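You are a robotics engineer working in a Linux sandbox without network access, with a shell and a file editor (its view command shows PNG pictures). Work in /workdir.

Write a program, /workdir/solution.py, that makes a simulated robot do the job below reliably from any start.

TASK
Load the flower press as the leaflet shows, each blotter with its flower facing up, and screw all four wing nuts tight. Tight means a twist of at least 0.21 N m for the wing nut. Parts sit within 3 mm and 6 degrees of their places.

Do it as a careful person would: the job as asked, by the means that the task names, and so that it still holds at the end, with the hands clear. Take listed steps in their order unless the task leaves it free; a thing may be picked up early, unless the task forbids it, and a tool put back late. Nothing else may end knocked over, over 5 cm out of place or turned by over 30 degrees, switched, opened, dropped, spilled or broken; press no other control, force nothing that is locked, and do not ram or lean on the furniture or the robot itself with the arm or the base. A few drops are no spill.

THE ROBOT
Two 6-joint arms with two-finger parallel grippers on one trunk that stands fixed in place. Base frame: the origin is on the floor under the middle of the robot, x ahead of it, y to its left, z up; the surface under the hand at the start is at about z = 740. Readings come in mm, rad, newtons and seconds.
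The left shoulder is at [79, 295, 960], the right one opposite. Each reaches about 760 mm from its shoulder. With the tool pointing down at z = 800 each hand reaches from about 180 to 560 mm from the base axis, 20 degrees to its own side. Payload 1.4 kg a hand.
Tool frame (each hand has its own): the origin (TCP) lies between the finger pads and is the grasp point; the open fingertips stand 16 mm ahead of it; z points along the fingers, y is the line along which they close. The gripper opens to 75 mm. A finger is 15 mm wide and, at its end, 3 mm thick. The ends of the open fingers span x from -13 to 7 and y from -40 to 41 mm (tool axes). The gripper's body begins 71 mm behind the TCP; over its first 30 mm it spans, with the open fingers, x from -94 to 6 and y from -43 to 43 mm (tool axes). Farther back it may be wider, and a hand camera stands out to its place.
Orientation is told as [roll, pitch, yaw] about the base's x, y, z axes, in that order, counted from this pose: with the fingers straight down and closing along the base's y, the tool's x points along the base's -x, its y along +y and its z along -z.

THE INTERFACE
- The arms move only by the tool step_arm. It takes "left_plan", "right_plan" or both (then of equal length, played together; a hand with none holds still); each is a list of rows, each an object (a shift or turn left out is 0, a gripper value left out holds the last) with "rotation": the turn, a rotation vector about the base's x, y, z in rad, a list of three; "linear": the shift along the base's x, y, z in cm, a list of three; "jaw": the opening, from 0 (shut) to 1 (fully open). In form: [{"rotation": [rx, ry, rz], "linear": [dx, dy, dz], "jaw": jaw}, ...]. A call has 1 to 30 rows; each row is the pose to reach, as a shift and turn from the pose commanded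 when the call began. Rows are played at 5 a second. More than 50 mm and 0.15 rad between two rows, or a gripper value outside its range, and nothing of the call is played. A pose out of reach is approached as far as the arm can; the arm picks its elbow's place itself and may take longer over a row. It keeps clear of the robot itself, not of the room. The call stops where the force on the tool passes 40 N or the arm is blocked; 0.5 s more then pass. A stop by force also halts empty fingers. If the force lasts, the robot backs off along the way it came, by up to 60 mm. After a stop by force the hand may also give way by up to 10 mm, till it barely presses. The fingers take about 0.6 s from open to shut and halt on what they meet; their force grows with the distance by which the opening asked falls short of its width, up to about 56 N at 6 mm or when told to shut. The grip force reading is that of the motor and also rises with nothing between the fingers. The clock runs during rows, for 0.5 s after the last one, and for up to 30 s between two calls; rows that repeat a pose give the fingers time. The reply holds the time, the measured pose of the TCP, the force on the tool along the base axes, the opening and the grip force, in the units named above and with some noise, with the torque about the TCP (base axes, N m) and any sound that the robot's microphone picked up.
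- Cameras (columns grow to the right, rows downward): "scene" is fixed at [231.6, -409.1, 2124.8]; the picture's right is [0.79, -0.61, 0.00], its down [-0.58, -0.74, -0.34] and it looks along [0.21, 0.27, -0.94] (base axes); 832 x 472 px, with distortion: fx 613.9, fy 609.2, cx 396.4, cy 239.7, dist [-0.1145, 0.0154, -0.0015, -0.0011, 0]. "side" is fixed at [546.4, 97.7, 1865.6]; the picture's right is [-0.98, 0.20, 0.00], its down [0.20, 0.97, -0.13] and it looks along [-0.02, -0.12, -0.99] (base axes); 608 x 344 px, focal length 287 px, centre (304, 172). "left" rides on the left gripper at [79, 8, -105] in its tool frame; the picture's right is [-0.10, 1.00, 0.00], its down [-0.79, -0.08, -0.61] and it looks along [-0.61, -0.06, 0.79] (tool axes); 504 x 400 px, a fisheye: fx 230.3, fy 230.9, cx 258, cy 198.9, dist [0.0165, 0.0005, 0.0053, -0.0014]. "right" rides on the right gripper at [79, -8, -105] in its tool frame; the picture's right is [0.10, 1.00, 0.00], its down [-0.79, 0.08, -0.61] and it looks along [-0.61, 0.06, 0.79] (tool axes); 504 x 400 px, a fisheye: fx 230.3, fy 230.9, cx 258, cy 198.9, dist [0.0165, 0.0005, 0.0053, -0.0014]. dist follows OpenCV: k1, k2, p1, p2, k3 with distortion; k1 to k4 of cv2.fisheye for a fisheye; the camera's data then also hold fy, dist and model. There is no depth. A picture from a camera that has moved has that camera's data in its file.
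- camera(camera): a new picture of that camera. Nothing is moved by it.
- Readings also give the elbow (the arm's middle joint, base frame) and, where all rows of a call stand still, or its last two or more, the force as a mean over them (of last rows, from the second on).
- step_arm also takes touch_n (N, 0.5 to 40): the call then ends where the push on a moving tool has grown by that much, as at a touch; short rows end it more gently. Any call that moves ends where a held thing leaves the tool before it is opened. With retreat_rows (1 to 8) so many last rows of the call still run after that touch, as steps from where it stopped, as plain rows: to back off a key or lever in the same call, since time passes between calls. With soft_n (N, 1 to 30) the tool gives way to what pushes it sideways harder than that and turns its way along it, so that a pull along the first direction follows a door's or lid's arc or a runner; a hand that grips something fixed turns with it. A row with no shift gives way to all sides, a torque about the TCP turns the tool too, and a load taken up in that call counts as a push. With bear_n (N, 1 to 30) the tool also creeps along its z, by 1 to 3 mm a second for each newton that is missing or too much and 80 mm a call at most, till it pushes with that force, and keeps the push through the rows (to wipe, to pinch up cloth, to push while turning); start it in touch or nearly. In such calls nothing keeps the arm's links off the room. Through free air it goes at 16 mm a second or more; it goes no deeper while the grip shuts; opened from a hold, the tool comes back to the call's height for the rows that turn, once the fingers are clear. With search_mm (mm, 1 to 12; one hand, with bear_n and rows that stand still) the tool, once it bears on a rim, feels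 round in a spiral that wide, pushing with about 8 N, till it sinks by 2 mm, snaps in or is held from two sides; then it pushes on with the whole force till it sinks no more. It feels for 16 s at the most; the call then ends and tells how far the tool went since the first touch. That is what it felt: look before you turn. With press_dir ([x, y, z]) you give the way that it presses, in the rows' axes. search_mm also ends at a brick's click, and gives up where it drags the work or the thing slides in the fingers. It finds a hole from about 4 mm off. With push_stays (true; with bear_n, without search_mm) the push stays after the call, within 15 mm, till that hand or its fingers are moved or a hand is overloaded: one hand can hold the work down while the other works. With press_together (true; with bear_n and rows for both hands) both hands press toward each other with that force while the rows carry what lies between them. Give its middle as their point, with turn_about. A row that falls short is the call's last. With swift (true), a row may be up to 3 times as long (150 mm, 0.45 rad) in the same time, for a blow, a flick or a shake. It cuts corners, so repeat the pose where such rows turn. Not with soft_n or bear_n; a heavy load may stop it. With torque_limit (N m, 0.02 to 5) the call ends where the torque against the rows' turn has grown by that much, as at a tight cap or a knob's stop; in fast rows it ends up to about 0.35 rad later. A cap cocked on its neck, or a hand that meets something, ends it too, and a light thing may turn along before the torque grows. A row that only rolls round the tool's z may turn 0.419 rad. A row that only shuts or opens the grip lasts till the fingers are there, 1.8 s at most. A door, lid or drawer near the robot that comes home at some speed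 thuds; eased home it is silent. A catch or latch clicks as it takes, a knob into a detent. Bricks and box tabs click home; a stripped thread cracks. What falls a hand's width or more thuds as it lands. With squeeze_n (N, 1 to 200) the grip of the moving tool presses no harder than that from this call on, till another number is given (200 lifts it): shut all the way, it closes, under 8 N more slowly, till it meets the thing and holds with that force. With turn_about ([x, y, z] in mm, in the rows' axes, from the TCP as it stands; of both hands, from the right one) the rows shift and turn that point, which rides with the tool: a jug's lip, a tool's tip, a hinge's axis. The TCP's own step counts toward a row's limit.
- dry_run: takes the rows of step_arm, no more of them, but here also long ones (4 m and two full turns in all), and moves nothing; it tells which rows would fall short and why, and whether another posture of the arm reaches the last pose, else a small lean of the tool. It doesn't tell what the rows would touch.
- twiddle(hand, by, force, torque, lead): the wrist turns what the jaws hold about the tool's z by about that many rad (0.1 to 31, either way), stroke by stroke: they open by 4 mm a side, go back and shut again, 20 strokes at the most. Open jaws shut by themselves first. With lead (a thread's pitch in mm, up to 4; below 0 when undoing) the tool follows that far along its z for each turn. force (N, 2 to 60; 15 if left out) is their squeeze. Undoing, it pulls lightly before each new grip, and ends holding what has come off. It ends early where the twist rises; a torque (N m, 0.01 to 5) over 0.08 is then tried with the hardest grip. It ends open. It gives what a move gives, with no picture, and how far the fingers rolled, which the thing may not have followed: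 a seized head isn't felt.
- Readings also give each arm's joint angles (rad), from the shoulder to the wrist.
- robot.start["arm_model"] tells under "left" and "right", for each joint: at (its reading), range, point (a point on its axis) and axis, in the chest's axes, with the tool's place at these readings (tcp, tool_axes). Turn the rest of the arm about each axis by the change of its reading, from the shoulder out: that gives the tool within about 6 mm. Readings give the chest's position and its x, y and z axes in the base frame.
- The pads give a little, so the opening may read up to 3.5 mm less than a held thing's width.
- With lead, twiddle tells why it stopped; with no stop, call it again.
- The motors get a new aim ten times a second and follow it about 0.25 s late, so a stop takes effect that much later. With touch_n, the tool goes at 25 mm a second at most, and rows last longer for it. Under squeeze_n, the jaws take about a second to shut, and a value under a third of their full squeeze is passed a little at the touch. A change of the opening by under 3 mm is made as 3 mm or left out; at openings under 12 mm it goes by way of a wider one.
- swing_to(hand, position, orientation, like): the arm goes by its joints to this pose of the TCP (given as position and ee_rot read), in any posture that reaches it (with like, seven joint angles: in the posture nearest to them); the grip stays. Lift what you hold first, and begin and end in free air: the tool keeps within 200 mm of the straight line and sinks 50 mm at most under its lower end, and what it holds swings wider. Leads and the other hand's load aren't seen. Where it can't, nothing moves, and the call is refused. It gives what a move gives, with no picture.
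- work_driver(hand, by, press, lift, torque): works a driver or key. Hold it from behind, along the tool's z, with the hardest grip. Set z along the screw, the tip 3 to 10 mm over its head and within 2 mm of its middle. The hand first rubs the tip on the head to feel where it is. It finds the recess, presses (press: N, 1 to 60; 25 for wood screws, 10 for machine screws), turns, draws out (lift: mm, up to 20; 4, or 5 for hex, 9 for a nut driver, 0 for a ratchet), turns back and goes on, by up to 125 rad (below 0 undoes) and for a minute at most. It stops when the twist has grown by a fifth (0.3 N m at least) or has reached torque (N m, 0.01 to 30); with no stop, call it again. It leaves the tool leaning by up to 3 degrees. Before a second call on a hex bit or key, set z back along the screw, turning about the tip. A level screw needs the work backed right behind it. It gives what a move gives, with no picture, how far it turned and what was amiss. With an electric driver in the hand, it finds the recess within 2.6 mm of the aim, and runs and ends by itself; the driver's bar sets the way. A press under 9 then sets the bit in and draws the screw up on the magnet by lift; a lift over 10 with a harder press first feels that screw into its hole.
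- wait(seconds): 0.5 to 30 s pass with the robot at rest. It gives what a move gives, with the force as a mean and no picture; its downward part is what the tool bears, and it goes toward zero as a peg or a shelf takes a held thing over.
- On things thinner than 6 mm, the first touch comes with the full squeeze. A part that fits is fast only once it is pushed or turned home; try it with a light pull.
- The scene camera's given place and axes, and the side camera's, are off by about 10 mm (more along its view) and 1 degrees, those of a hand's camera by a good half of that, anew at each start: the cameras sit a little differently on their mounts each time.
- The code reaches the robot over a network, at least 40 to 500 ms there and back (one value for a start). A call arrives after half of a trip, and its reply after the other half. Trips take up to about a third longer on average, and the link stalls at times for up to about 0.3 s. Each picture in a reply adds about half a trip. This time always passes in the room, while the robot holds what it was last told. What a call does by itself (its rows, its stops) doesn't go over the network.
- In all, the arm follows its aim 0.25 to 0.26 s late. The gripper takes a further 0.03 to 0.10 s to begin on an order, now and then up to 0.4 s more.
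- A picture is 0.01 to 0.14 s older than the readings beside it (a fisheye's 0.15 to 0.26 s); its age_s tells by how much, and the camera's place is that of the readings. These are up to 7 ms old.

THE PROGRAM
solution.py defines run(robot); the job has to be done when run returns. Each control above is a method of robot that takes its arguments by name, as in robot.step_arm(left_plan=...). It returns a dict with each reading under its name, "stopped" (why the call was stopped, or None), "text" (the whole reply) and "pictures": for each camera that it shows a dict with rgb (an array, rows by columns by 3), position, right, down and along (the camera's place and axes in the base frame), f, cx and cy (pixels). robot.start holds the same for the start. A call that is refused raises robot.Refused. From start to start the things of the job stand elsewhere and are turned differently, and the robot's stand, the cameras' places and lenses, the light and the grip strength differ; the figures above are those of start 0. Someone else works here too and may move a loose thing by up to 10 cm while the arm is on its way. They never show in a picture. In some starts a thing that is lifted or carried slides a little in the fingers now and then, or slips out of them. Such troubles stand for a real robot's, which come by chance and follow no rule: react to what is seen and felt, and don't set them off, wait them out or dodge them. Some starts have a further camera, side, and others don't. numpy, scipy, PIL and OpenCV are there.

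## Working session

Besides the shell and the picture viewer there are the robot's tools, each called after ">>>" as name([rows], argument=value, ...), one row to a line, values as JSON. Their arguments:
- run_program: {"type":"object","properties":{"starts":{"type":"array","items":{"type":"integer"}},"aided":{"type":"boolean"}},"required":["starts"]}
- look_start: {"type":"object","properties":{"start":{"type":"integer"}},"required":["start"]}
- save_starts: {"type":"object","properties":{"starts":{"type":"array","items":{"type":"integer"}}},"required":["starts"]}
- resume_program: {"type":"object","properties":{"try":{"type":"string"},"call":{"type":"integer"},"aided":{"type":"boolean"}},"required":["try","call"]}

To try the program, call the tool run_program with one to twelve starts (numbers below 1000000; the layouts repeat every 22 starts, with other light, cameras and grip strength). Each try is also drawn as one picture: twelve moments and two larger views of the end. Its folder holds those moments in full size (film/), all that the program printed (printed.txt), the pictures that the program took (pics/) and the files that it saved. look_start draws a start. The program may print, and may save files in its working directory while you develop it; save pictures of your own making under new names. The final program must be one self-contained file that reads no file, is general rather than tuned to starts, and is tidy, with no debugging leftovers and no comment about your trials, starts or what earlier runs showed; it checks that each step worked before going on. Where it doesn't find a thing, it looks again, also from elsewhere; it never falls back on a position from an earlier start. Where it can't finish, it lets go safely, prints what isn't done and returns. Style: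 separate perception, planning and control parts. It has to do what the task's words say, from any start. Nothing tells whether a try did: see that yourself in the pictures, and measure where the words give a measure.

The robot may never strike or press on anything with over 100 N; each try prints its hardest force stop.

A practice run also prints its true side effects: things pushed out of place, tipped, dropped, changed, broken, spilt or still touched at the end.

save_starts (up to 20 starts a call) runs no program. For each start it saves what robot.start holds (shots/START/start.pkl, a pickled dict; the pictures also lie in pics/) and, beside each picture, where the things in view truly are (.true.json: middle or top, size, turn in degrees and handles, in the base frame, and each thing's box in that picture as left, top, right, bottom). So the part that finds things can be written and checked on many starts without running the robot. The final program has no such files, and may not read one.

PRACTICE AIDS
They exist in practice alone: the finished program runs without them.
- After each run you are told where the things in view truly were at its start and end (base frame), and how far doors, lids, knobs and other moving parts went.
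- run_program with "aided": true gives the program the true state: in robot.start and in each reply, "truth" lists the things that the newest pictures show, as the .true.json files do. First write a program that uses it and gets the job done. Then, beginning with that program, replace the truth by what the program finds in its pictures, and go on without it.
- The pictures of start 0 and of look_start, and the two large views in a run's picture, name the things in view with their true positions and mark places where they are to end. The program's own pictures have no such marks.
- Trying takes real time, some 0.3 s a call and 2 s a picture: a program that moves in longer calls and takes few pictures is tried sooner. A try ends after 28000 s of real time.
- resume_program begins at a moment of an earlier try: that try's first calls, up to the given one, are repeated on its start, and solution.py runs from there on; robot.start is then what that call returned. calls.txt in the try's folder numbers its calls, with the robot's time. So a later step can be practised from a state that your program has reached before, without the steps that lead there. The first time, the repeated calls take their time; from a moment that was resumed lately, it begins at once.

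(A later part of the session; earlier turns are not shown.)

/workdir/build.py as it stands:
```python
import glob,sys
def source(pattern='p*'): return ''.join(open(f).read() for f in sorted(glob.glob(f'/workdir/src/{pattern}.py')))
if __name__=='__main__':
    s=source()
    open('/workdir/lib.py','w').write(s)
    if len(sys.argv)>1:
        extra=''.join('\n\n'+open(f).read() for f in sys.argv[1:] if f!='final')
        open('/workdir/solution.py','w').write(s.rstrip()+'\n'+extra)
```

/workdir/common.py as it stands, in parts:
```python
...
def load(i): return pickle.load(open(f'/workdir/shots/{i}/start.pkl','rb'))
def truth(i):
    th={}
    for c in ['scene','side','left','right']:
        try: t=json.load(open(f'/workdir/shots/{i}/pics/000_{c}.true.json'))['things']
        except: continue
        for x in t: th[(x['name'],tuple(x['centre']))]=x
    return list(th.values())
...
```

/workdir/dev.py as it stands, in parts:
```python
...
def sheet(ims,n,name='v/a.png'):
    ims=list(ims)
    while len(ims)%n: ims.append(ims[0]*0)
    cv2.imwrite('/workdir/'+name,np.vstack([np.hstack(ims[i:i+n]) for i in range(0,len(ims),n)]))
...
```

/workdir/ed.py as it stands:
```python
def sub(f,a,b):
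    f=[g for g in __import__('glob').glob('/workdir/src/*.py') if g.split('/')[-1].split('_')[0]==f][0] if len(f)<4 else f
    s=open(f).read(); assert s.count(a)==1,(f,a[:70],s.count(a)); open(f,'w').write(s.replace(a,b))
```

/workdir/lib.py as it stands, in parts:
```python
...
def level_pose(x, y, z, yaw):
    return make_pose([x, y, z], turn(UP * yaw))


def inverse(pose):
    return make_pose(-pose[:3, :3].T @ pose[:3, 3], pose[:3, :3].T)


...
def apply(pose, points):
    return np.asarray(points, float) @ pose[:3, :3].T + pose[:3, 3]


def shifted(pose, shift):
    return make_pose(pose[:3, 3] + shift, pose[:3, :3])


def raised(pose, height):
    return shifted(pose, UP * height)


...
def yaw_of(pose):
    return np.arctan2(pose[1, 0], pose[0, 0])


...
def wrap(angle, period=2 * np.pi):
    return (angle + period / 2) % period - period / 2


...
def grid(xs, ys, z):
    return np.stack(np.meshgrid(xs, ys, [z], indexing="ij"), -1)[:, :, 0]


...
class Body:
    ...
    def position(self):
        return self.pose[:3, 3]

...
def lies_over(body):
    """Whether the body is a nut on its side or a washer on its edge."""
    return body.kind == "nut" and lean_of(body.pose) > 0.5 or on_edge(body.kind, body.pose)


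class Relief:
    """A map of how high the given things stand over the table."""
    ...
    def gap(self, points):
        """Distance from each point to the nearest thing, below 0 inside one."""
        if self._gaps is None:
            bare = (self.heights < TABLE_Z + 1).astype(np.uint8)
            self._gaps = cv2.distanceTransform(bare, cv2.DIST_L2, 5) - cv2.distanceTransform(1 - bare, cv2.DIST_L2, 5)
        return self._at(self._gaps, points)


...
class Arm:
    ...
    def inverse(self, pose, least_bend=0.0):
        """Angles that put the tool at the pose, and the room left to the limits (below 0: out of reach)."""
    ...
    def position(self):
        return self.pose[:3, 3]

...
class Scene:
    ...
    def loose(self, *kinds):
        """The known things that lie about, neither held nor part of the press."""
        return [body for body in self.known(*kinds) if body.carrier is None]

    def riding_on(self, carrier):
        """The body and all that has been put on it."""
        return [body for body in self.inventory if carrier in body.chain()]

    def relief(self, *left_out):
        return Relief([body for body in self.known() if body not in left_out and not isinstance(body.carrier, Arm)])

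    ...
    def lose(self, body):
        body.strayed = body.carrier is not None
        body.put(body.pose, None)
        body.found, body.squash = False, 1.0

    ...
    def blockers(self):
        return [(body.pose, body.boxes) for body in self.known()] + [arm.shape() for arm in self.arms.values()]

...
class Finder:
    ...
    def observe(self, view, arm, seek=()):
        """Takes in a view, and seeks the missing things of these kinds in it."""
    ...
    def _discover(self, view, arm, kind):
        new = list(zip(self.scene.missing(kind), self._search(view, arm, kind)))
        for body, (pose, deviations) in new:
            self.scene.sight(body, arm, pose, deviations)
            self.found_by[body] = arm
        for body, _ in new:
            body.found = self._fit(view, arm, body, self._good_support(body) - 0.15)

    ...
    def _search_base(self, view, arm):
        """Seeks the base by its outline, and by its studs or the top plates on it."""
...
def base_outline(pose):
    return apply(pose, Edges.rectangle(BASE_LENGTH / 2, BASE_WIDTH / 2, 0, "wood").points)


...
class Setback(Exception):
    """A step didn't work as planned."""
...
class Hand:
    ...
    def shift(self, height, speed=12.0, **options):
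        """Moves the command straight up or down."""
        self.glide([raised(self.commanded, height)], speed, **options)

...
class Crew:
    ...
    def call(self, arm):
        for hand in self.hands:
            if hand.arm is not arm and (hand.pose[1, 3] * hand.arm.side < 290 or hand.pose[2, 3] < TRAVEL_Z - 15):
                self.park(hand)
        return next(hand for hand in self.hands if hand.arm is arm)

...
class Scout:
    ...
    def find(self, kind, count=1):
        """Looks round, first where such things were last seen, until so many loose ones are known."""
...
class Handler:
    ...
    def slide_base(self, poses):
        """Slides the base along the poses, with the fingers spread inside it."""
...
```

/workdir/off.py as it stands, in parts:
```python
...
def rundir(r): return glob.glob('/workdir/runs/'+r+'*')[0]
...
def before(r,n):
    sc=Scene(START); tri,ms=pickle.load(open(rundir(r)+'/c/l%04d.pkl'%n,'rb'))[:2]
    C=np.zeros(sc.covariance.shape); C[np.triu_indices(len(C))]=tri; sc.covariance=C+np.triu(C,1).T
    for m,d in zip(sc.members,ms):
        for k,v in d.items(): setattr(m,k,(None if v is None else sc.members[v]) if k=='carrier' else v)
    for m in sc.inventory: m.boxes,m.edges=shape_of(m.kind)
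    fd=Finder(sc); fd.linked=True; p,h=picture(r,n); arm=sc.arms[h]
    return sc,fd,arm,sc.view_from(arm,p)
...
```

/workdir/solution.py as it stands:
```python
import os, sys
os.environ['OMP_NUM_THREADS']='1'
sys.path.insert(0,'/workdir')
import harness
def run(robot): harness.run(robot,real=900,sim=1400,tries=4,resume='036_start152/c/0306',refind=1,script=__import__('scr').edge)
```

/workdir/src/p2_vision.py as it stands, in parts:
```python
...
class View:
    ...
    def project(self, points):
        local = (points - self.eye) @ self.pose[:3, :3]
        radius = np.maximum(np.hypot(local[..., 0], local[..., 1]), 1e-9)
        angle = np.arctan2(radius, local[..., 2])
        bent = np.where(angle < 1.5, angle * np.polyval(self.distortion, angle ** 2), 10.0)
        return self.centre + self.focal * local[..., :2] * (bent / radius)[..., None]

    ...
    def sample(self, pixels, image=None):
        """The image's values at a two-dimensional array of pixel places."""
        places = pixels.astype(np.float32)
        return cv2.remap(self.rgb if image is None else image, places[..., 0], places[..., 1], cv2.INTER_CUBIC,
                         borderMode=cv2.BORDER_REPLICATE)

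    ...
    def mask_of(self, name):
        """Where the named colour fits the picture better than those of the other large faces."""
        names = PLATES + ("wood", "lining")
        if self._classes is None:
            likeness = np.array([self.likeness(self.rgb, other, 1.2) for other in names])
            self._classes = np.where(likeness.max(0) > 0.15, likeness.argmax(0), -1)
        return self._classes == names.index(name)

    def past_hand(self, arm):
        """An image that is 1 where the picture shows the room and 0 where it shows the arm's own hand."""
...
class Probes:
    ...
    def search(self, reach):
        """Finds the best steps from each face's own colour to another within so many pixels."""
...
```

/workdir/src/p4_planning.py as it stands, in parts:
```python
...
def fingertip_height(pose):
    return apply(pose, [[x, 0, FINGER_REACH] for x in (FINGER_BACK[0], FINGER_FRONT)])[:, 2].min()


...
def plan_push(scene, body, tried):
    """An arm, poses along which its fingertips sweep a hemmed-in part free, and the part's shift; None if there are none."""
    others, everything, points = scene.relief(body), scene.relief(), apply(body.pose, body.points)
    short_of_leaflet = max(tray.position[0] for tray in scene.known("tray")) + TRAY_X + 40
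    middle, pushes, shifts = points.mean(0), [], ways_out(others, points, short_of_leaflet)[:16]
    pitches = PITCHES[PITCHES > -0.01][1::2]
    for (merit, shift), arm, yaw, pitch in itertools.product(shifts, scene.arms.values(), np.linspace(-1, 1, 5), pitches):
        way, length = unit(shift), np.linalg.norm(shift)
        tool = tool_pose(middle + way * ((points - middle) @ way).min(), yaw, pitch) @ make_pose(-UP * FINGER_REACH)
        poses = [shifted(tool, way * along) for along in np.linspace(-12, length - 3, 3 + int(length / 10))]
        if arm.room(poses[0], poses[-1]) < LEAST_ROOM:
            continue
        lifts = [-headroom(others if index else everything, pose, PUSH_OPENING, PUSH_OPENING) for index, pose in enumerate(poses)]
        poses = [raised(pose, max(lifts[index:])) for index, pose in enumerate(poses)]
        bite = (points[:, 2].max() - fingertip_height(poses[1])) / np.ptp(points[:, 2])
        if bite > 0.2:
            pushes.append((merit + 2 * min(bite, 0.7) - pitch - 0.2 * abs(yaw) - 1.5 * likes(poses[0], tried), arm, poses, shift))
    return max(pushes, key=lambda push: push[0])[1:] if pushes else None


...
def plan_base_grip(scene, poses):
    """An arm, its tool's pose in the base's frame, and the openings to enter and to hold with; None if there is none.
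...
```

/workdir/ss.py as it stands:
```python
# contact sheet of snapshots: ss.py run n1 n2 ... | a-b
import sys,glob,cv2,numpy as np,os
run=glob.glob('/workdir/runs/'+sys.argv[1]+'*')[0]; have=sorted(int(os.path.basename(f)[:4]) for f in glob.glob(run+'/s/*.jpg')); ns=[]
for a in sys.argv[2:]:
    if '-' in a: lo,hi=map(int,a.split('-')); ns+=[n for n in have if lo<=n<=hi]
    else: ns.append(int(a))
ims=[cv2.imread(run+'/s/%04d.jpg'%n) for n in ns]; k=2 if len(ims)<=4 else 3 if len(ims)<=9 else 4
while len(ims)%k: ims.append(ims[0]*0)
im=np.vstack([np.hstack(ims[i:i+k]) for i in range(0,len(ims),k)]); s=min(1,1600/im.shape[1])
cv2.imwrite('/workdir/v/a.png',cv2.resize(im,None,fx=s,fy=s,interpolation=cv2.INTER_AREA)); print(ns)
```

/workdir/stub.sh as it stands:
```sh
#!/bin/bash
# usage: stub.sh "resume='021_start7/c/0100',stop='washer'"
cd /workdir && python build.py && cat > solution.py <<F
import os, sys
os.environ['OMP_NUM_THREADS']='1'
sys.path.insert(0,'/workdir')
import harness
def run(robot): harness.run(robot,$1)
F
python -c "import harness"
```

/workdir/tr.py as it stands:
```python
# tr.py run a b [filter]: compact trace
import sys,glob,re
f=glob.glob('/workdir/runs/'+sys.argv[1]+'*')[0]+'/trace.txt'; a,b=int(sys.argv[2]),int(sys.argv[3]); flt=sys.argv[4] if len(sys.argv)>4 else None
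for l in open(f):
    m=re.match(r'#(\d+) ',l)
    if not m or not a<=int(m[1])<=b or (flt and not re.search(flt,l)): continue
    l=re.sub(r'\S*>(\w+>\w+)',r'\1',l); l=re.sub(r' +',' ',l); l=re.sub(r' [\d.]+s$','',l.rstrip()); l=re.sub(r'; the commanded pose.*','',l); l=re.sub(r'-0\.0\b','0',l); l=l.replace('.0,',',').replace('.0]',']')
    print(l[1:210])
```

View /workdir/v/a.png

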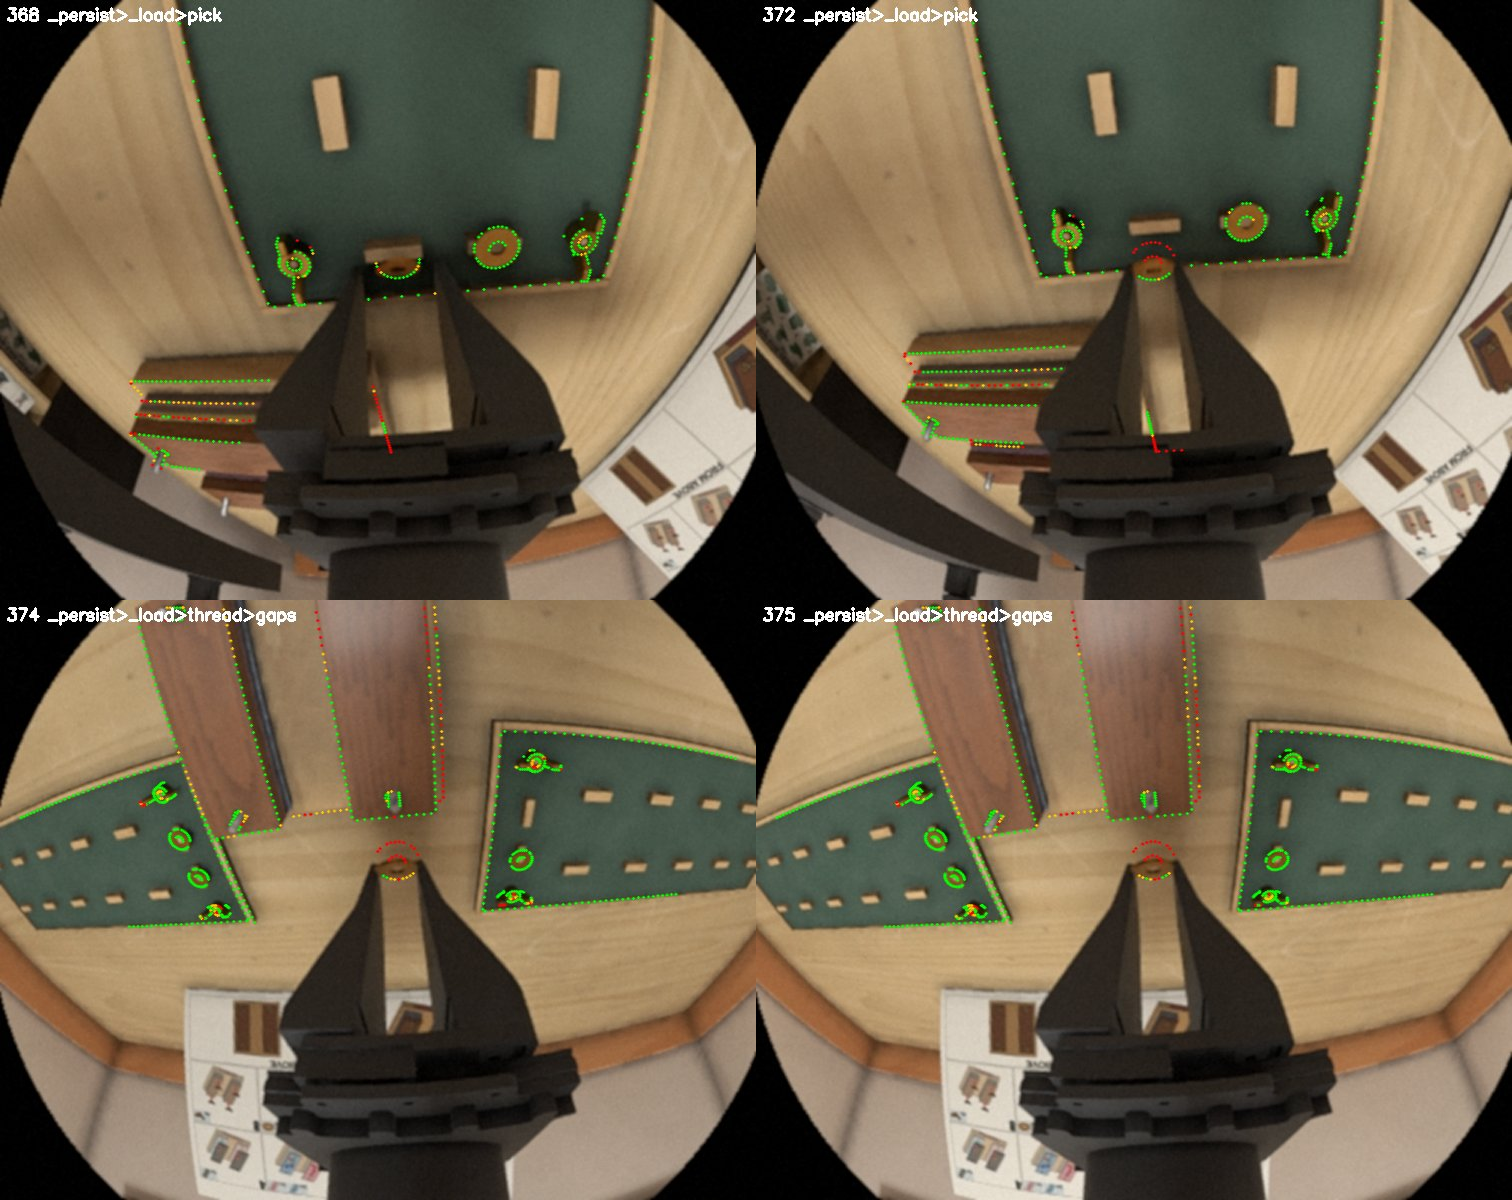

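```bash
cd /workdir && python build.py && cat > u2.py <<'E'
import harness,pickle
from lib import *
n,J=pickle.load(open('runs/036_start153/c/1279.pkl','rb')); sc=J.scene; base=sc.base
print([(b.kind,b.position.round().tolist()) for b in sc.loose()])
others=sc.relief(*sc.riding_on(base))
for p in J.base_way: print(p[:2,3].round(),round(np.degrees(yaw_of(p))),round(float(others.gap(base_outline(p)).min()),1))
E
python u2.py; python tr.py 036_start153 0 9999 'SETBACK|slide_base.*set_op|PUT|PUSH' | cut -c1-150; grep -o "press base middle[^;]*" -r runs/036_start153/*.txt | head -3; python - <<'E'
import json
L=[json.loads(l) for l in open('/workdir/runs/036_start153/truth.jsonl')]
last=None
for n,t in L:
    for x in t:
        if 'base' in x[0] and (last is None or abs(x[1][0]-last[1][0])+abs(x[1][1]-last[1][1])+2*abs(x[2]-last[2])>6): print(n,x); last=x
E
```

```text
[('tray', [526.0, 443.0, 740.0]), ('tray', [513.0, -156.0, 740.0]), ('base', [338.0, 20.0, 740.0])]
[534. 143.] -7 21.2
[522. 140.] -6 18.0
[510. 137.] -5 17.0
[498. 134.] -4 16.0
[486. 131.] -3 15.0
[474. 131.] -2 16.6
[462. 128.] -1 16.0
[450. 128.] 1 17.0
[438. 128.] 1 18.0
[426. 128.] 1 18.0
[414. 128.] 1 18.6
[402. 128.] 1 19.0
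[390. 128.] 1 19.0
[378. 128.] 1 20.0
[366. 128.] 1 20.0
[354. 125.] 1 18.0
[345. 117.] 1 10.0
[345. 109.] 1 2.0
[345. 101.] 1 -4.0
[345.  93.] 1 -5.0
[345.  85.] 1 -5.0
[345.  77.] 1 -5.0
[345.  69.] 1 -5.0
[345.  61.] 1 -4.0
[345.  53.] 1 -4.0
[345.  45.] 1 -4.0
[345.  37.] 1 -4.0
[345.  29.] 1 -4.0
[345.  21.] 1 -4.0
[345.  13.] 1 -4.0
[345.   5.] 1 -4.0
[345.   2.] 1 -4.0
[345.  -1.] 1 -4.0
42 mv l 2 [480.3,141.6,802.2] w68.4 F [1,-0,-1] T-0.02 slide_base>set_opening
57 mv l 2 [278.5,-16.1,807.9] w50.2 F [-0,0,0] T0.04 slide_base>set_opening
767 PUSH nut [439,-76,746] [-89,-37,0] [749, 749, 749, 743, 740, 740, 740, 740, 740, 740, 740, 740]
782 SETBACK the nut isn't where it was seen _set_aside>inspect
910 PUT nut [334.6,-196.1,746.5] lean122 roll4 pitch0.09 yaw0.26 tilt0.55 low740.1 tips745.1
932 PUT nut [365.7,-148.7,750.6] lean33 roll-1 pitch0.99 yaw0.00 tilt-0.00 low740.4 tips743.3
11 ['press base', [544.0, 142.0, 774.0], -98.0, 0]
44 ['press base', [489.0, 134.0, 777.0], -89.0, 3]
46 ['press base', [417.0, 126.0, 778.0], -90.0, 3]
48 ['press base', [356.0, 105.0, 774.0], -89.0, 0]
50 ['press base', [356.0, 67.0, 777.0], -89.0, 2]
52 ['press base', [354.0, 11.0, 774.0], -90.0, 0]
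59 ['press base', [353.0, 6.0, 774.0], -89.0, 0]
778 ['press base', [350.0, 8.0, 774.0], -90.0, 0]
1120 ['press base', [346.0, 15.0, 774.0], -94.0, 0]
1200 ['press base', [349.0, 15.0, 774.0], -96.0, 0]
1250 ['press base', [349.0, 18.0, 774.0], -99.0, 0]
```

```bash
cd /workdir && cat > u3.py <<'E'
import sys,glob,pickle,numpy as np,os
from lib import *
for r in sys.argv[1:]:
  for d in sorted(glob.glob('runs/'+r+'*')):
    last=None; out=[]
    for f in sorted(glob.glob(d+'/c/l*.pkl')):
        tri,ms=pickle.load(open(f,'rb'))[:2]; T=[m for m in ms if m.get('kind')=='tray']; n=int(f[-8:-4])
        if n<40: continue
        T.sort(key=lambda m:-m['local'][1,3])
        rel=inverse(T[0]['local'])@T[1]['local']; v=np.array([rel[0,3],rel[1,3],np.degrees(wrap(yaw_of(rel),np.pi))*3,50*T[0]['found'],50*T[1]['found']])
        if last is None or np.abs(v-last).max()>5: out.append('%d:%s'%(n,np.round(v/[1,1,3,50,50],1).tolist())); last=v
    print(d[-3:],*out)
E
python u3.py 036 | cut -c1-600
```

```text
137 41:[9.7, -589.7, 4.7, 1.0, 1.0]
138 41:[-29.1, -595.1, -1.7, 1.0, 1.0]
139 41:[-17.6, -587.8, -1.4, 1.0, 1.0]
140 40:[11.7, -595.6, -7.8, 1.0, 1.0]
142 41:[1.3, -584.7, 1.8, 1.0, 1.0]
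143 40:[-0.5, -595.1, -0.2, 1.0, 1.0]
144 43:[-28.6, -594.6, -1.9, 1.0, 1.0]
149 40:[-30.6, -592.5, -0.0, 1.0, 1.0]
150 41:[-4.3, -594.4, 5.0, 1.0, 1.0]
151 45:[-11.3, -585.0, -3.3, 1.0, 1.0]
152 43:[-10.9, -591.0, -0.5, 1.0, 1.0]
153 44:[0.3, -595.1, 0.1, 1.0, 1.0] 780:[-17.4, -598.4, 1.8, 1.0, 1.0]
```

```bash
cd /workdir && python tr.py 036_start153 764 783 | cut -c1-170; python ss.py 036_start153 769 771 778 780
```

```text
764 mv r 19 [444,-72.8,834.8] w74.6 F [0,-0,1] T0.00 travel>move
765 look r inspect>look_at | bas0.58 fel0.05 boa0.30 inn0.5/0.2 A66
766 mv r 12 [444.7,-77.1,836] w74.6 F [1,0,0] T-0.03 travel>move
767 look r inspect>look_at | bas0.64 fel0.10 inn1.6/0.2 A71
767 INSPECT nut [439.2,-76.5,746.4] lean89 roll0 sup0.47
767 PUSH nut [439,-76,746] [-89,-37,0] [749, 749, 749, 743, 740, 740, 740, 740, 740, 740, 740, 740]
768 mv r 9 [468.4,-59.2,817.8] w6.7 F [-0,1,1] T0.03 travel>move
769 look r _set_aside>push | bas0.63 fel0.05 boa0.42 nut0.45 inn0.8/0.1 A70N
770 mv r 7 [469.5,-61.8,784] w6.7 F [-3,-1,0] T0.00 push>descend
770 desc r from 35 miss [-1.2,1.9,1.5,0.1,-0.1,0.2] used [0.6,1.3,-1.3] lag [1.8,-0.6,-2.7]
771 look r _set_aside>push | tra0.48 bas0.60 fel0.02 boa0.43 nut0.41 inn0.9/1.5 A68N
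772 mv r 9 [472.3,-61.3,764.9] w6.7 F [0,0,0] T0.01 settle>descend
772 desc r from 21 miss [1.6,2,1.4,-0.1,-0.2,-0.1] used [1.8,-0.6,-2.7] lag [0.1,-2.7,-4.2]
773 mv r 9 [470.3,-63.3,766.1] w6.7 F [-1,0,1] T-0.01 settle>descend
773 desc r from 1 miss [-0.4,0.1,2.5,-0.1,-0.2,-0.1] used [0.8,-1.8,-2.7] lag [1.1,-1.9,-5.4]
774 mv r 30 [395.4,-100.3,760.7] w6.7 F [1,-0,1] T-0.01 _set_aside>push
775 mv r 6 [384,-104.9,757.6] w6.7 F [2,0,1] T0.02 _set_aside>push
776 mv r 9 [382.6,-106.5,795.2] w6.7 F [-1,-0,-1] T-0.03 _set_aside>push
777 mv r 16 [356.6,-112.1,832.1] w75.0 F [0,0,0] T0.00 travel>move
778 look r inspect>look_at | bas0.50 fel0.08 inn0.1/0.0 a35a39a35TT
779 mv r 19 [353.8,-111.2,827] w75.0 F [-0,0,-0] T0.05 travel>move
780 look r inspect>look_at | bas0.64 fel0.08 inn2.2/0.2 A67
781 mv r 12 [356,-112.7,829.1] w75.0 F [0,0,0] T-0.05 travel>move
782 look r inspect>look_at | bas0.65 fel0.10 nut0.44 inn1.4/0.1 A69
782 SETBACK the nut isn't where it was seen _set_aside>inspect
783 mv r 4 [356.3,-113.6,828.9] w75.0 F [1,0,1] T-0.02 free_hands>_withdraw
[769, 771, 778, 780]
```

View /workdir/v/a.png

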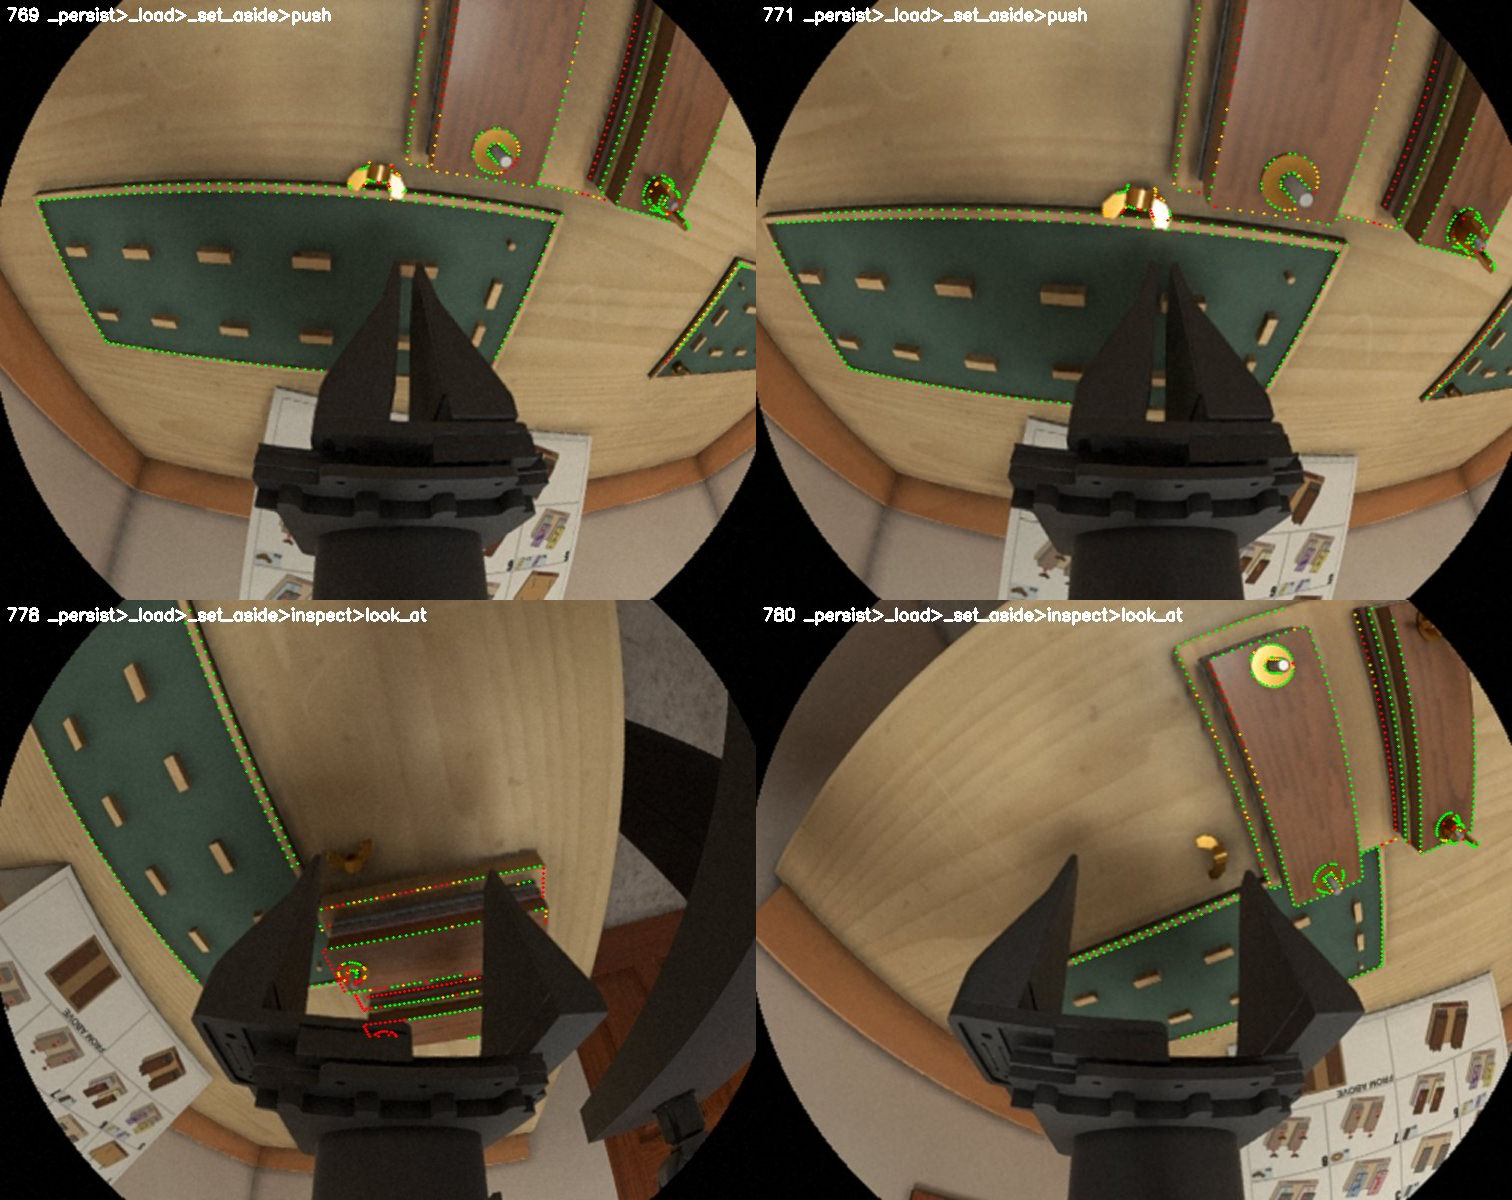

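```bash
cd /workdir; for d in runs/03[0-6]*; do grep -A14 "PUSH" $d/trace.txt 2>/dev/null | grep -E "PUSH" | sed "s/^/${d##*/} /" | cut -c1-150; done; python u3.py 033 034 035 | awk 'NF>7' | cut -c1-300
```

```text
033_start68 #103 PUSH nut [629,82,746] [17,17,0] [749, 749, 749, 744, 740]
033_start79 #71 PUSH nut [630,-278,748] [18,44,0] [749, 749, 749, 749, 740, 740, 740]
033_start81 #146 PUSH nut [582,178,747] [18,44,0] [749, 749, 749, 744, 740, 740, 740]
034_start104 #62 PUSH nut [607,107,752] [0,12,0] [749, 749, 749, 749]
034_start104 #75 PUSH nut [609,111,751] [-5,11,0] [749, 749, 749, 745]
034_start104 #88 PUSH nut [608,110,752] [-5,11,0] [749, 749, 747, 745]
034_start109 #65 PUSH nut [439,-79,746] [-12,0,0] [765, 749, 749, 749]
034_start90 #106 PUSH nut [629,82,747] [17,17,0] [749, 749, 749, 744, 740]
035_start112 #807 PUSH nut [629,82,746] [17,17,0] [749, 749, 749, 740, 740]
035_start112 #852 PUSH nut [629,81,746] [17,17,0] [749, 749, 749, 744, 740]
035_start112 #897 PUSH nut [629,82,747] [17,-17,0] [749, 749, 749, 745, 740]
035_start112 #910 PUSH nut [640,76,747] [-0,-12,0] [740, 740, 740, 740]
035_start126 #727 PUSH nut [607,107,752] [-12,0,0] [749, 749, 749, 749]
035_start131 #579 PUSH nut [439,-76,748] [-34,-34,0] [749, 749, 749, 748, 740, 740, 740]
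036_start153 #767 PUSH nut [439,-76,746] [-89,-37,0] [749, 749, 749, 743, 740, 740, 740, 740, 740, 740, 740, 740]
t70 58:[-477.0, -286.3, 0.1, 1.0, 0.0] 60:[27.5, -598.9, -5.5, 1.0, 1.0] 63:[20.2, -598.7, -6.3, 1.0, 1.0] 66:[0.6, -594.7, -0.1, 1.0, 1.0]
113 40:[-487.1, -340.8, 0.5, 1.0, 0.0] 42:[23.4, -593.4, -6.2, 1.0, 1.0] 45:[17.5, -592.9, -5.2, 1.0, 1.0] 47:[26.7, -595.3, -5.4, 1.0, 1.0]
131 43:[0.2, -595.1, 0.0, 1.0, 1.0] 590:[-5.1, -597.4, 1.7, 1.0, 1.0]
```

View /workdir/runs/036_start153/film.png

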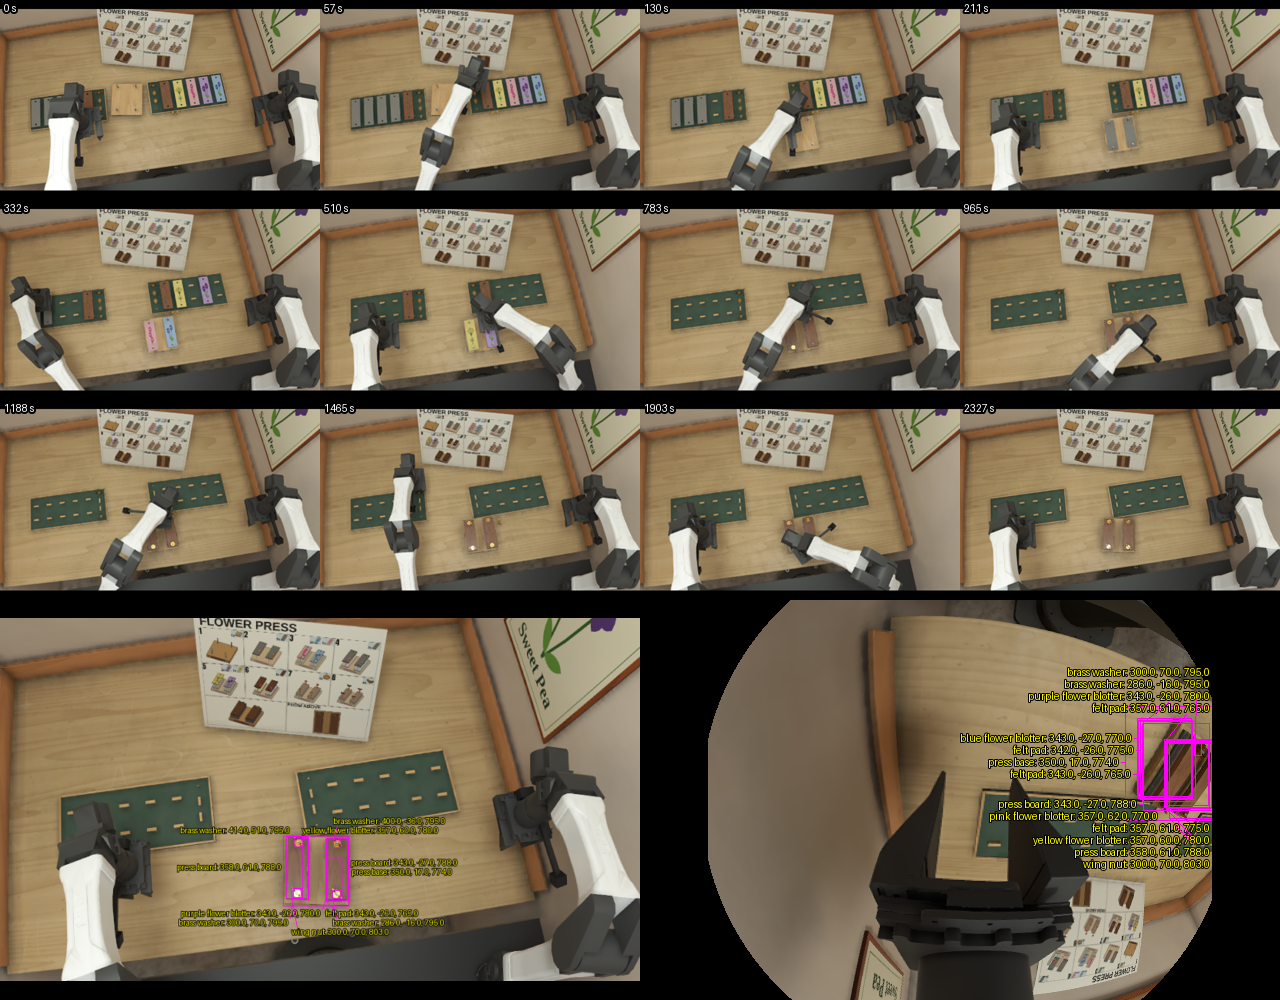

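```bash
cd /workdir && cat > /tmp/e.py <<'E'
import ed
ed.sub('p4','''    """The loose parts that the base would meet along these poses."""
    swept = Relief([], [(pose, scene.base) for pose in poses])
    return [body for body in scene.loose(*PLATES, *BRASS) if swept.gap(apply(body.pose, body.points)).min() < 4]
''','''    """The loose parts that the base would meet along these poses, or hem in at the last of them."""
    swept, last = (Relief([], [(pose, scene.base) for pose in part]) for part in (poses, poses[-1:]))
    return [body for body in scene.loose(*PLATES, *BRASS)
            if swept.gap_to(body) < 4 or lies_over(body) and len(poses) > 6 and last.gap_to(body) < 30]


def way_back(scene, poses):
    """The base's poses in reverse but for the first, each shifted clear of the other things, as far as that can be done."""
    others = scene.relief(*scene.riding_on(scene.base))
    shifts = sorted(grid(np.arange(-24, 1, 4.0), np.arange(-24, 25, 4.0), 0).reshape(-1, 3), key=np.linalg.norm)
    for pose in poses[:0:-1]:
        clear = [shift for shift in shifts if others.gap(base_outline(pose) + shift).min() > 4]
        if not clear:
            return
        yield shifted(pose, clear[0])
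''')
ed.sub('p1','''        return self._at(self._gaps, points)
''','''        return self._at(self._gaps, points)

    def gap_to(self, body):
        return self.gap(apply(body.pose, body.points)).min()
''')
ed.sub('p7','''Relief([other]).gap(apply(body.pose, body.points)).min()''','''Relief([other]).gap_to(body)''')
ed.sub('p7','''scene.relief(body).gap(apply(body.pose, body.points)).min()''','''scene.relief(body).gap_to(body)''')
ed.sub('p7','''        """Slides the press back the way it came, as far as that is free, and stops short of the leaflet."""
        base = self.scene.base
        others = self.scene.relief(*self.scene.riding_on(base))
        poses = list(itertools.takewhile(lambda pose: others.gap(base_outline(pose)).min() > 2, self.base_way[:0:-1]))
        for _ in range(4):
            self.scout.find("base")
            distances = [np.linalg.norm(pose[:3, 3] - base.position) for pose in poses]
            if not poses or distances[-1] < 18:
                return
            self.handler.slide_base([base.pose] + poses[np.argmin(distances):])
        raise Setback("the press doesn't come back to its place")
''','''        """Slides the press back the way it came, and stops a little short so as to keep off the leaflet."""
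        base, poses = self.scene.base, list(way_back(self.scene, self.base_way))
        for _ in range(4):
            self.scout.find("base")
            distances = [np.linalg.norm(pose[:3, 3] - base.position) for pose in poses]
            if not poses or distances[-1] < 18:
                break
            self.handler.slide_base([base.pose] + poses[np.argmin(distances):])
        if self.base_way and np.linalg.norm(self.base_way[0][:3, 3] - base.position) > 45:
            raise Setback("the press doesn't come back to its place")
''')
ed.sub('p4','''        if bite > 0.2:
            pushes''','''        drags_tray = length > 30 and fingertip_height(poses[1]) > TABLE_Z + 3
        if bite > 0.2 and not drags_tray:
            pushes''')
ed.sub('p6','''        """Sweeps the body along with the fingertips, and takes it to have gone by the shift."""
        hand = self.crew.call(arm)
''','''        """Sweeps the body along with the fingertips, and takes it to have gone by the shift.

        The arm sinks a little as it sweeps, so it aims high over a tray's rim.
        """
        hand = self.crew.call(arm)
        sweep = [raised(pose, 2.0 * (fingertip_height(pose) > TABLE_Z + TRAY_FLOOR + 2)) for pose in poses[1:]]
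''')
ed.sub('p6','''hand.lag) for pose in poses[1:]], 4.0)''','''hand.lag) for pose in sweep], 4.0)''')
E
PYTHONPATH=. python /tmp/e.py && ./stub.sh "real=900,sim=3400,tries=4,resume='036_start153/c/1279'"; cat >> u2.py <<'E'
print([p[:2,3].round().tolist() for p in way_back(sc,J.base_way)])
P=list(way_back(sc,J.base_way)); d=[np.linalg.norm(p[:3,3]-base.position) for p in P]; print(plan_base_grip(sc,[base.pose]+P[np.argmin(d):]) is not None)
E
python u2.py | tail -2; cat t2.py
```

```text
[[337.0, -1.0], [337.0, 2.0], [337.0, 5.0], [337.0, 13.0], [337.0, 21.0], [337.0, 29.0], [337.0, 37.0], [337.0, 45.0], [337.0, 53.0], [337.0, 61.0], [337.0, 61.0], [333.0, 77.0], [333.0, 85.0], [333.0, 93.0], [337.0, 105.0], [345.0, 113.0], [345.0, 117.0], [354.0, 125.0], [366.0, 128.0], [378.0, 128.0], [390.0, 128.0], [402.0, 128.0], [414.0, 128.0], [426.0, 128.0], [438.0, 128.0], [450.0, 128.0], [462.0, 128.0], [474.0, 131.0], [486.0, 131.0], [498.0, 134.0], [510.0, 137.0], [522.0, 140.0]]
True
from off import *
import re
def settle(b):
    """where the nut would come to lie"""
    p=b.pose; L=lean_of(p); rest=0 if L<.7 else 1.57 if L<1.85 else 2.13
    R=turn(UP*np.arctan2(p[1,2],p[0,2]))@turn([0,rest,0]) if rest else turn(UP*heading_of(p))
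    return make_pose([*p[:2,3],740-(b.points@R[2]).min()],R)
for r in sys.argv[1:]:
    L=open(rundir(r)+'/trace.txt').read().split('\n'); done=[]
    for i,l in enumerate(L):
        if 'PICK nut' in l and int(re.search(r'lean(\d+)',l)[1])>30:
            p=np.array(eval(re.search(r'\[.*?\]',l)[0]))
            if p[0]<400 or any(np.linalg.norm(p-q)<20 for q in done): continue
            done.append(p)
            n=[int(k.split()[0][1:]) for k in L[i:] if ' look ' in k][0]
            sc,fd,arm,view=before(r,n)
            for a in sc.arms.values(): a.side_room=max(a.side*t.position[1] for t in sc.known('tray'))+ROOM_PAST_TRAY
            for m in sc.inventory: m.strayed=False
            b=min(sc.loose('nut'),key=lambda b:np.linalg.norm(b.position-p)); tried=[]
            print(r,n,p,'lean%.0f roll%.0f'%(np.degrees(lean_of(b.pose)),np.degrees(np.arcsin(b.pose[2,1]))))
            for k in range(4):
                if not lies_over(b): break
                t=time.time(); G=grasps_of(sc,b,tried); t=time.time()-t
                if not G: print('   none'); break
                g=G[0]; o='   %d %s p%.2f h%.2f lift%.1f firm%.2f sl%d hub%d prom%.1f %.1fs'%(len(G),'LR'[int(g.arm.side<0)],g.pitch,heading_of(g.pose),g.lift,g.firmness,g.slack,g.by_hub,g.promise(),t)
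                tried.append(g.pose)
                b.local=inverse(g.pose)@b.pose; b.carrier=g.arm; g.arm.opening=g.width; t=time.time()
                goal=plan_putting_down(sc,g.arm,b,np.array([330,sc.base.position[1]+210*g.arm.side]),[],tried)
                if goal is None: print(o,'no put'); break
                tried.append(goal); b.put(goal@b.local,None)
                print(o+' put %s p%.2f y%.2f tilt%.2f lean%.0f ok%d %.1fs'%(goal[:2,3].round(),np.arcsin(-goal[2,0]),heading_of(goal),np.arcsin(goal[2,1]),np.degrees(lean_of(b.pose)),can_be_righted(sc,sc.relief(b),b.pose),time.time()-t))
                b.put(settle(b),None)
```

```bash
cd /workdir && sed -i 's/short_of_leaflet)\[:16\]/short_of_leaflet)[:24]/' src/p4_planning.py && python build.py && cat > u4.py <<'E'
from off import *
import re,random
random.seed(1)
rows=[]
for r in sys.argv[1:]:
    L=[l for l in open(rundir(r)+'/trace.txt') if ' look ' in l and 'bas0' in l]
    wide=[int(l.split()[0][1:]) for l in L if re.search('look_at|_approach|slide_base|confirm',l) and int(l.split()[0][1:])>70]
    out=[]
    for n in sorted(random.sample(wide,14)):
        sc,fd,arm,view=before(r,n); fd.observe(view,arm); b=sc.base; P=b.pose.copy(); seen=b.seen; k=len(sc.riding_on(b))-1
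        if b.carrier: continue
        sc.lose(b); b.local=b.local@level_pose(30,40,0,0.2); view.blockers=sc.blockers()
        c=fd._search_base(view,arm); e=np.linalg.norm(c[0][0][:3,3]-P[:3,3]) if c else -1
        fd._discover(view,arm,'base'); e2=np.linalg.norm(b.position-P[:3,3]) if b.found else -1
        out.append('%d/%d:%s'%(n,k,'-' if e<0 else '%.0f>%.0f'%(e,e2)))
    print(r[-3:],*out)
E
export OMP_NUM_THREADS=1; (python u4.py 036_start{137,138,139,140,142} > /tmp/a.txt &  python u4.py 036_start{143,144,150,151,153} > /tmp/b.txt; wait); cat /tmp/a.txt /tmp/b.txt
```

```text
137 189/5:4>0 243/7:4>0 268/8:5>0 295/9:- 429/14:2>0 459/15:- 752/17:- 777/17:- 807/18:- 810/18:- 955/18:- 1018/18:- 1128/18:- 1153/18:-
138 86/1:2>0 117/2:2>0 254/7:2>0 462/15:- 562/16:- 678/17:- 785/18:- 867/18:- 915/18:- 940/18:- 1070/18:- 1107/18:- 1178/18:-
139 85/1:1>0 108/2:3>0 442/13:- 444/13:- 729/17:- 828/18:- 831/18:- 944/18:- 984/18:- 987/18:- 1109/18:- 1133/18:- 1171/18:-
140 116/2:1>0 243/7:2>0 379/12:- 459/15:- 560/16:- 664/17:- 834/18:- 874/18:- 1013/18:- 1085/18:- 1109/18:- 1122/18:-
142 261/8:3>0 397/13:- 546/16:- 549/16:- 646/17:- 769/17:- 873/18:- 990/18:- 1091/18:- 1176/18:- 1179/18:- 1196/18:- 1268/18:-
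143 85/0:1>0 142/2:2>0 237/6:2>0 318/9:- 367/11:- 497/15:- 595/15:- 775/16:- 777/16:- 926/17:- 953/18:- 1025/18:- 1028/18:- 1208/18:-
144 77/1:1>0 100/2:3>0 233/7:2>0 433/15:- 528/16:- 623/17:- 799/18:- 820/18:- 934/18:- 955/18:- 958/18:- 980/18:- 1003/18:-
150 114/2:4>0 416/14:- 441/15:- 728/17:- 730/17:- 741/17:- 745/17:- 765/17:- 889/18:- 934/18:- 974/18:- 1105/18:- 1166/18:-
151 114/2:3>0 253/7:4>0 378/12:- 451/15:- 558/16:- 681/17:- 780/17:- 828/18:- 939/18:- 1056/18:- 1059/18:- 1081/18:- 1149/18:-
153 281/8:2>0 482/13:- 690/16:- 693/16:- 765/16:- 816/17:- 895/17:- 1038/18:- 1067/18:- 1100/18:- 1103/18:- 1143/18:- 1237/18:- 1261/18:-
```

```bash
cd /workdir && cat > u5.py <<'E'
from off import *
ims=[]
for r,n in (('036_start137',429),('036_start138',867),('036_start143',775),('036_start153',765),('036_start150',728),('036_start151',1056)):
    sc,fd,arm,view=before(r,n); fd.observe(view,arm); b=sc.base; P=b.pose.copy(); sc.lose(b)
    def pl(view,marks,yaws,least):
        print(r,n,[round(float(view.sample(view.project(apply(P,pts))[None],im.astype(np.float32))[0]@w),2) for im,pts,w in marks],[round(m[1][0,2],1) for m in marks]); return []
    fd._placements=pl; fd._search_base(view,arm)
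    im=view.rgb[...,::-1].astype(np.uint8).copy(); m=view.mask_of('board'); im[m]=im[m]*.5+[0,127,0]; ims.append(im)
sheet(ims,3)
E
python u5.py
```

```text
036_start137 429 [0.13, 0.2, 0.34] [np.float64(22.0), np.float64(54.6), np.float64(54.6)]
036_start138 867 [0.07, 0.18, 0.26] [np.float64(22.0), np.float64(54.6), np.float64(54.9)]
036_start143 775 [-0.07, 0.12, -0.0] [np.float64(22.0), np.float64(54.8), np.float64(55.0)]
036_start153 765 [0.13, 0.1, 0.06] [np.float64(22.0), np.float64(55.5), np.float64(55.3)]
036_start150 728 [0.08, 0.17, 0.29] [np.float64(22.0), np.float64(54.7), np.float64(54.5)]
036_start151 1056 [0.09, 0.2, 0.12] [np.float64(22.0), np.float64(54.9), np.float64(54.6)]
```

View /workdir/v/a.png

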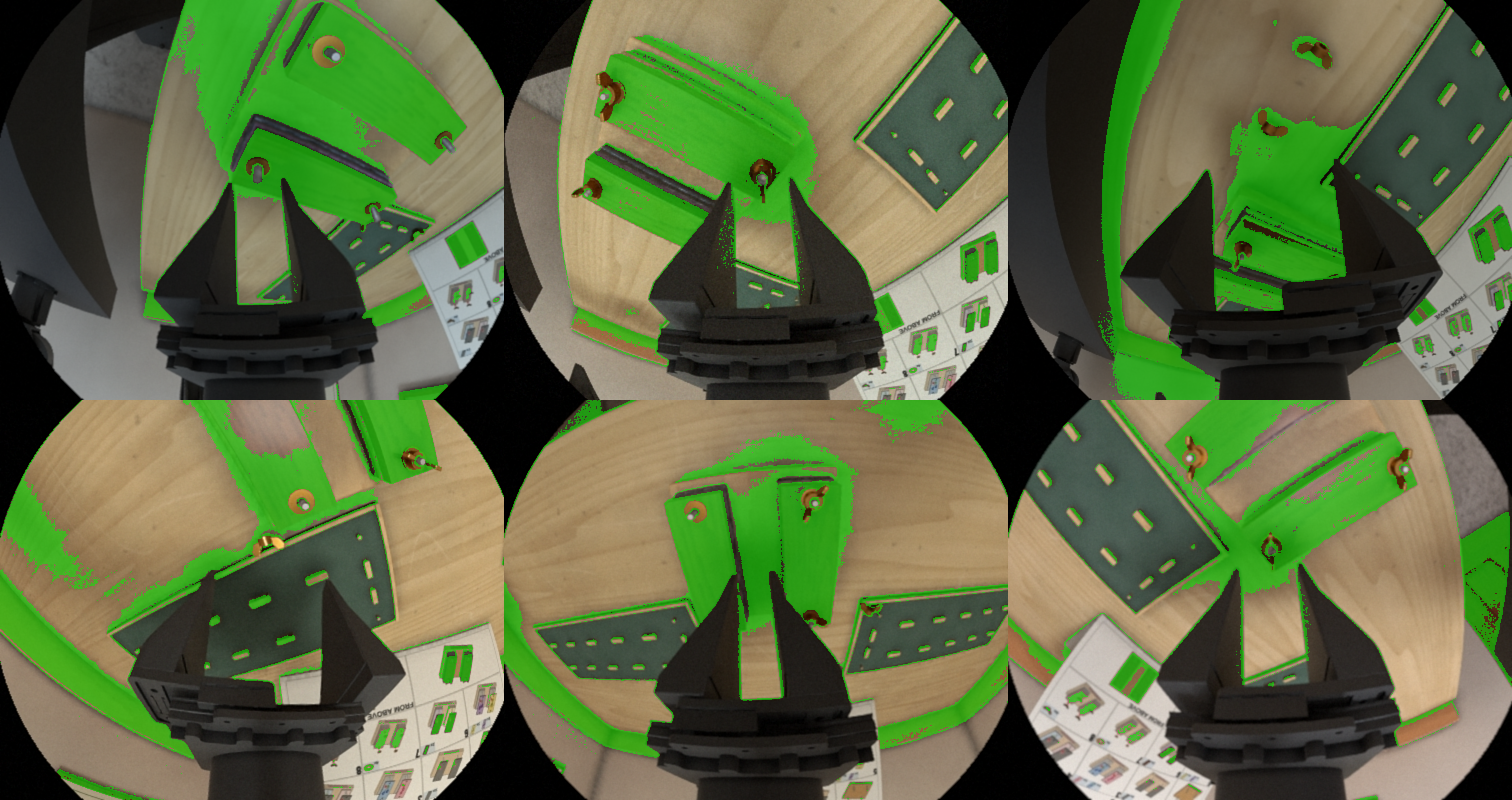

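```bash
cd /workdir && cat > u5.py <<'E'
from off import *
ims=[]
for r,n in (('036_start137',429),('036_start138',867),('036_start143',775),('036_start153',765),('036_start150',728),('036_start151',1056)):
    sc,fd,arm,view=before(r,n)
    logs = cv2.GaussianBlur(np.log(view.rgb + 12), (0, 0), 1.0)-np.log(view.table_colour+12)
    f=np.clip((logs@[1,-2,1]-0.03)/0.06,0,1)*view.past_hand(arm)
    ims.append(np.dstack([f*255]*3).astype(np.uint8))
sheet(ims,3)
E
python u5.py
```

```text
(no output)
```

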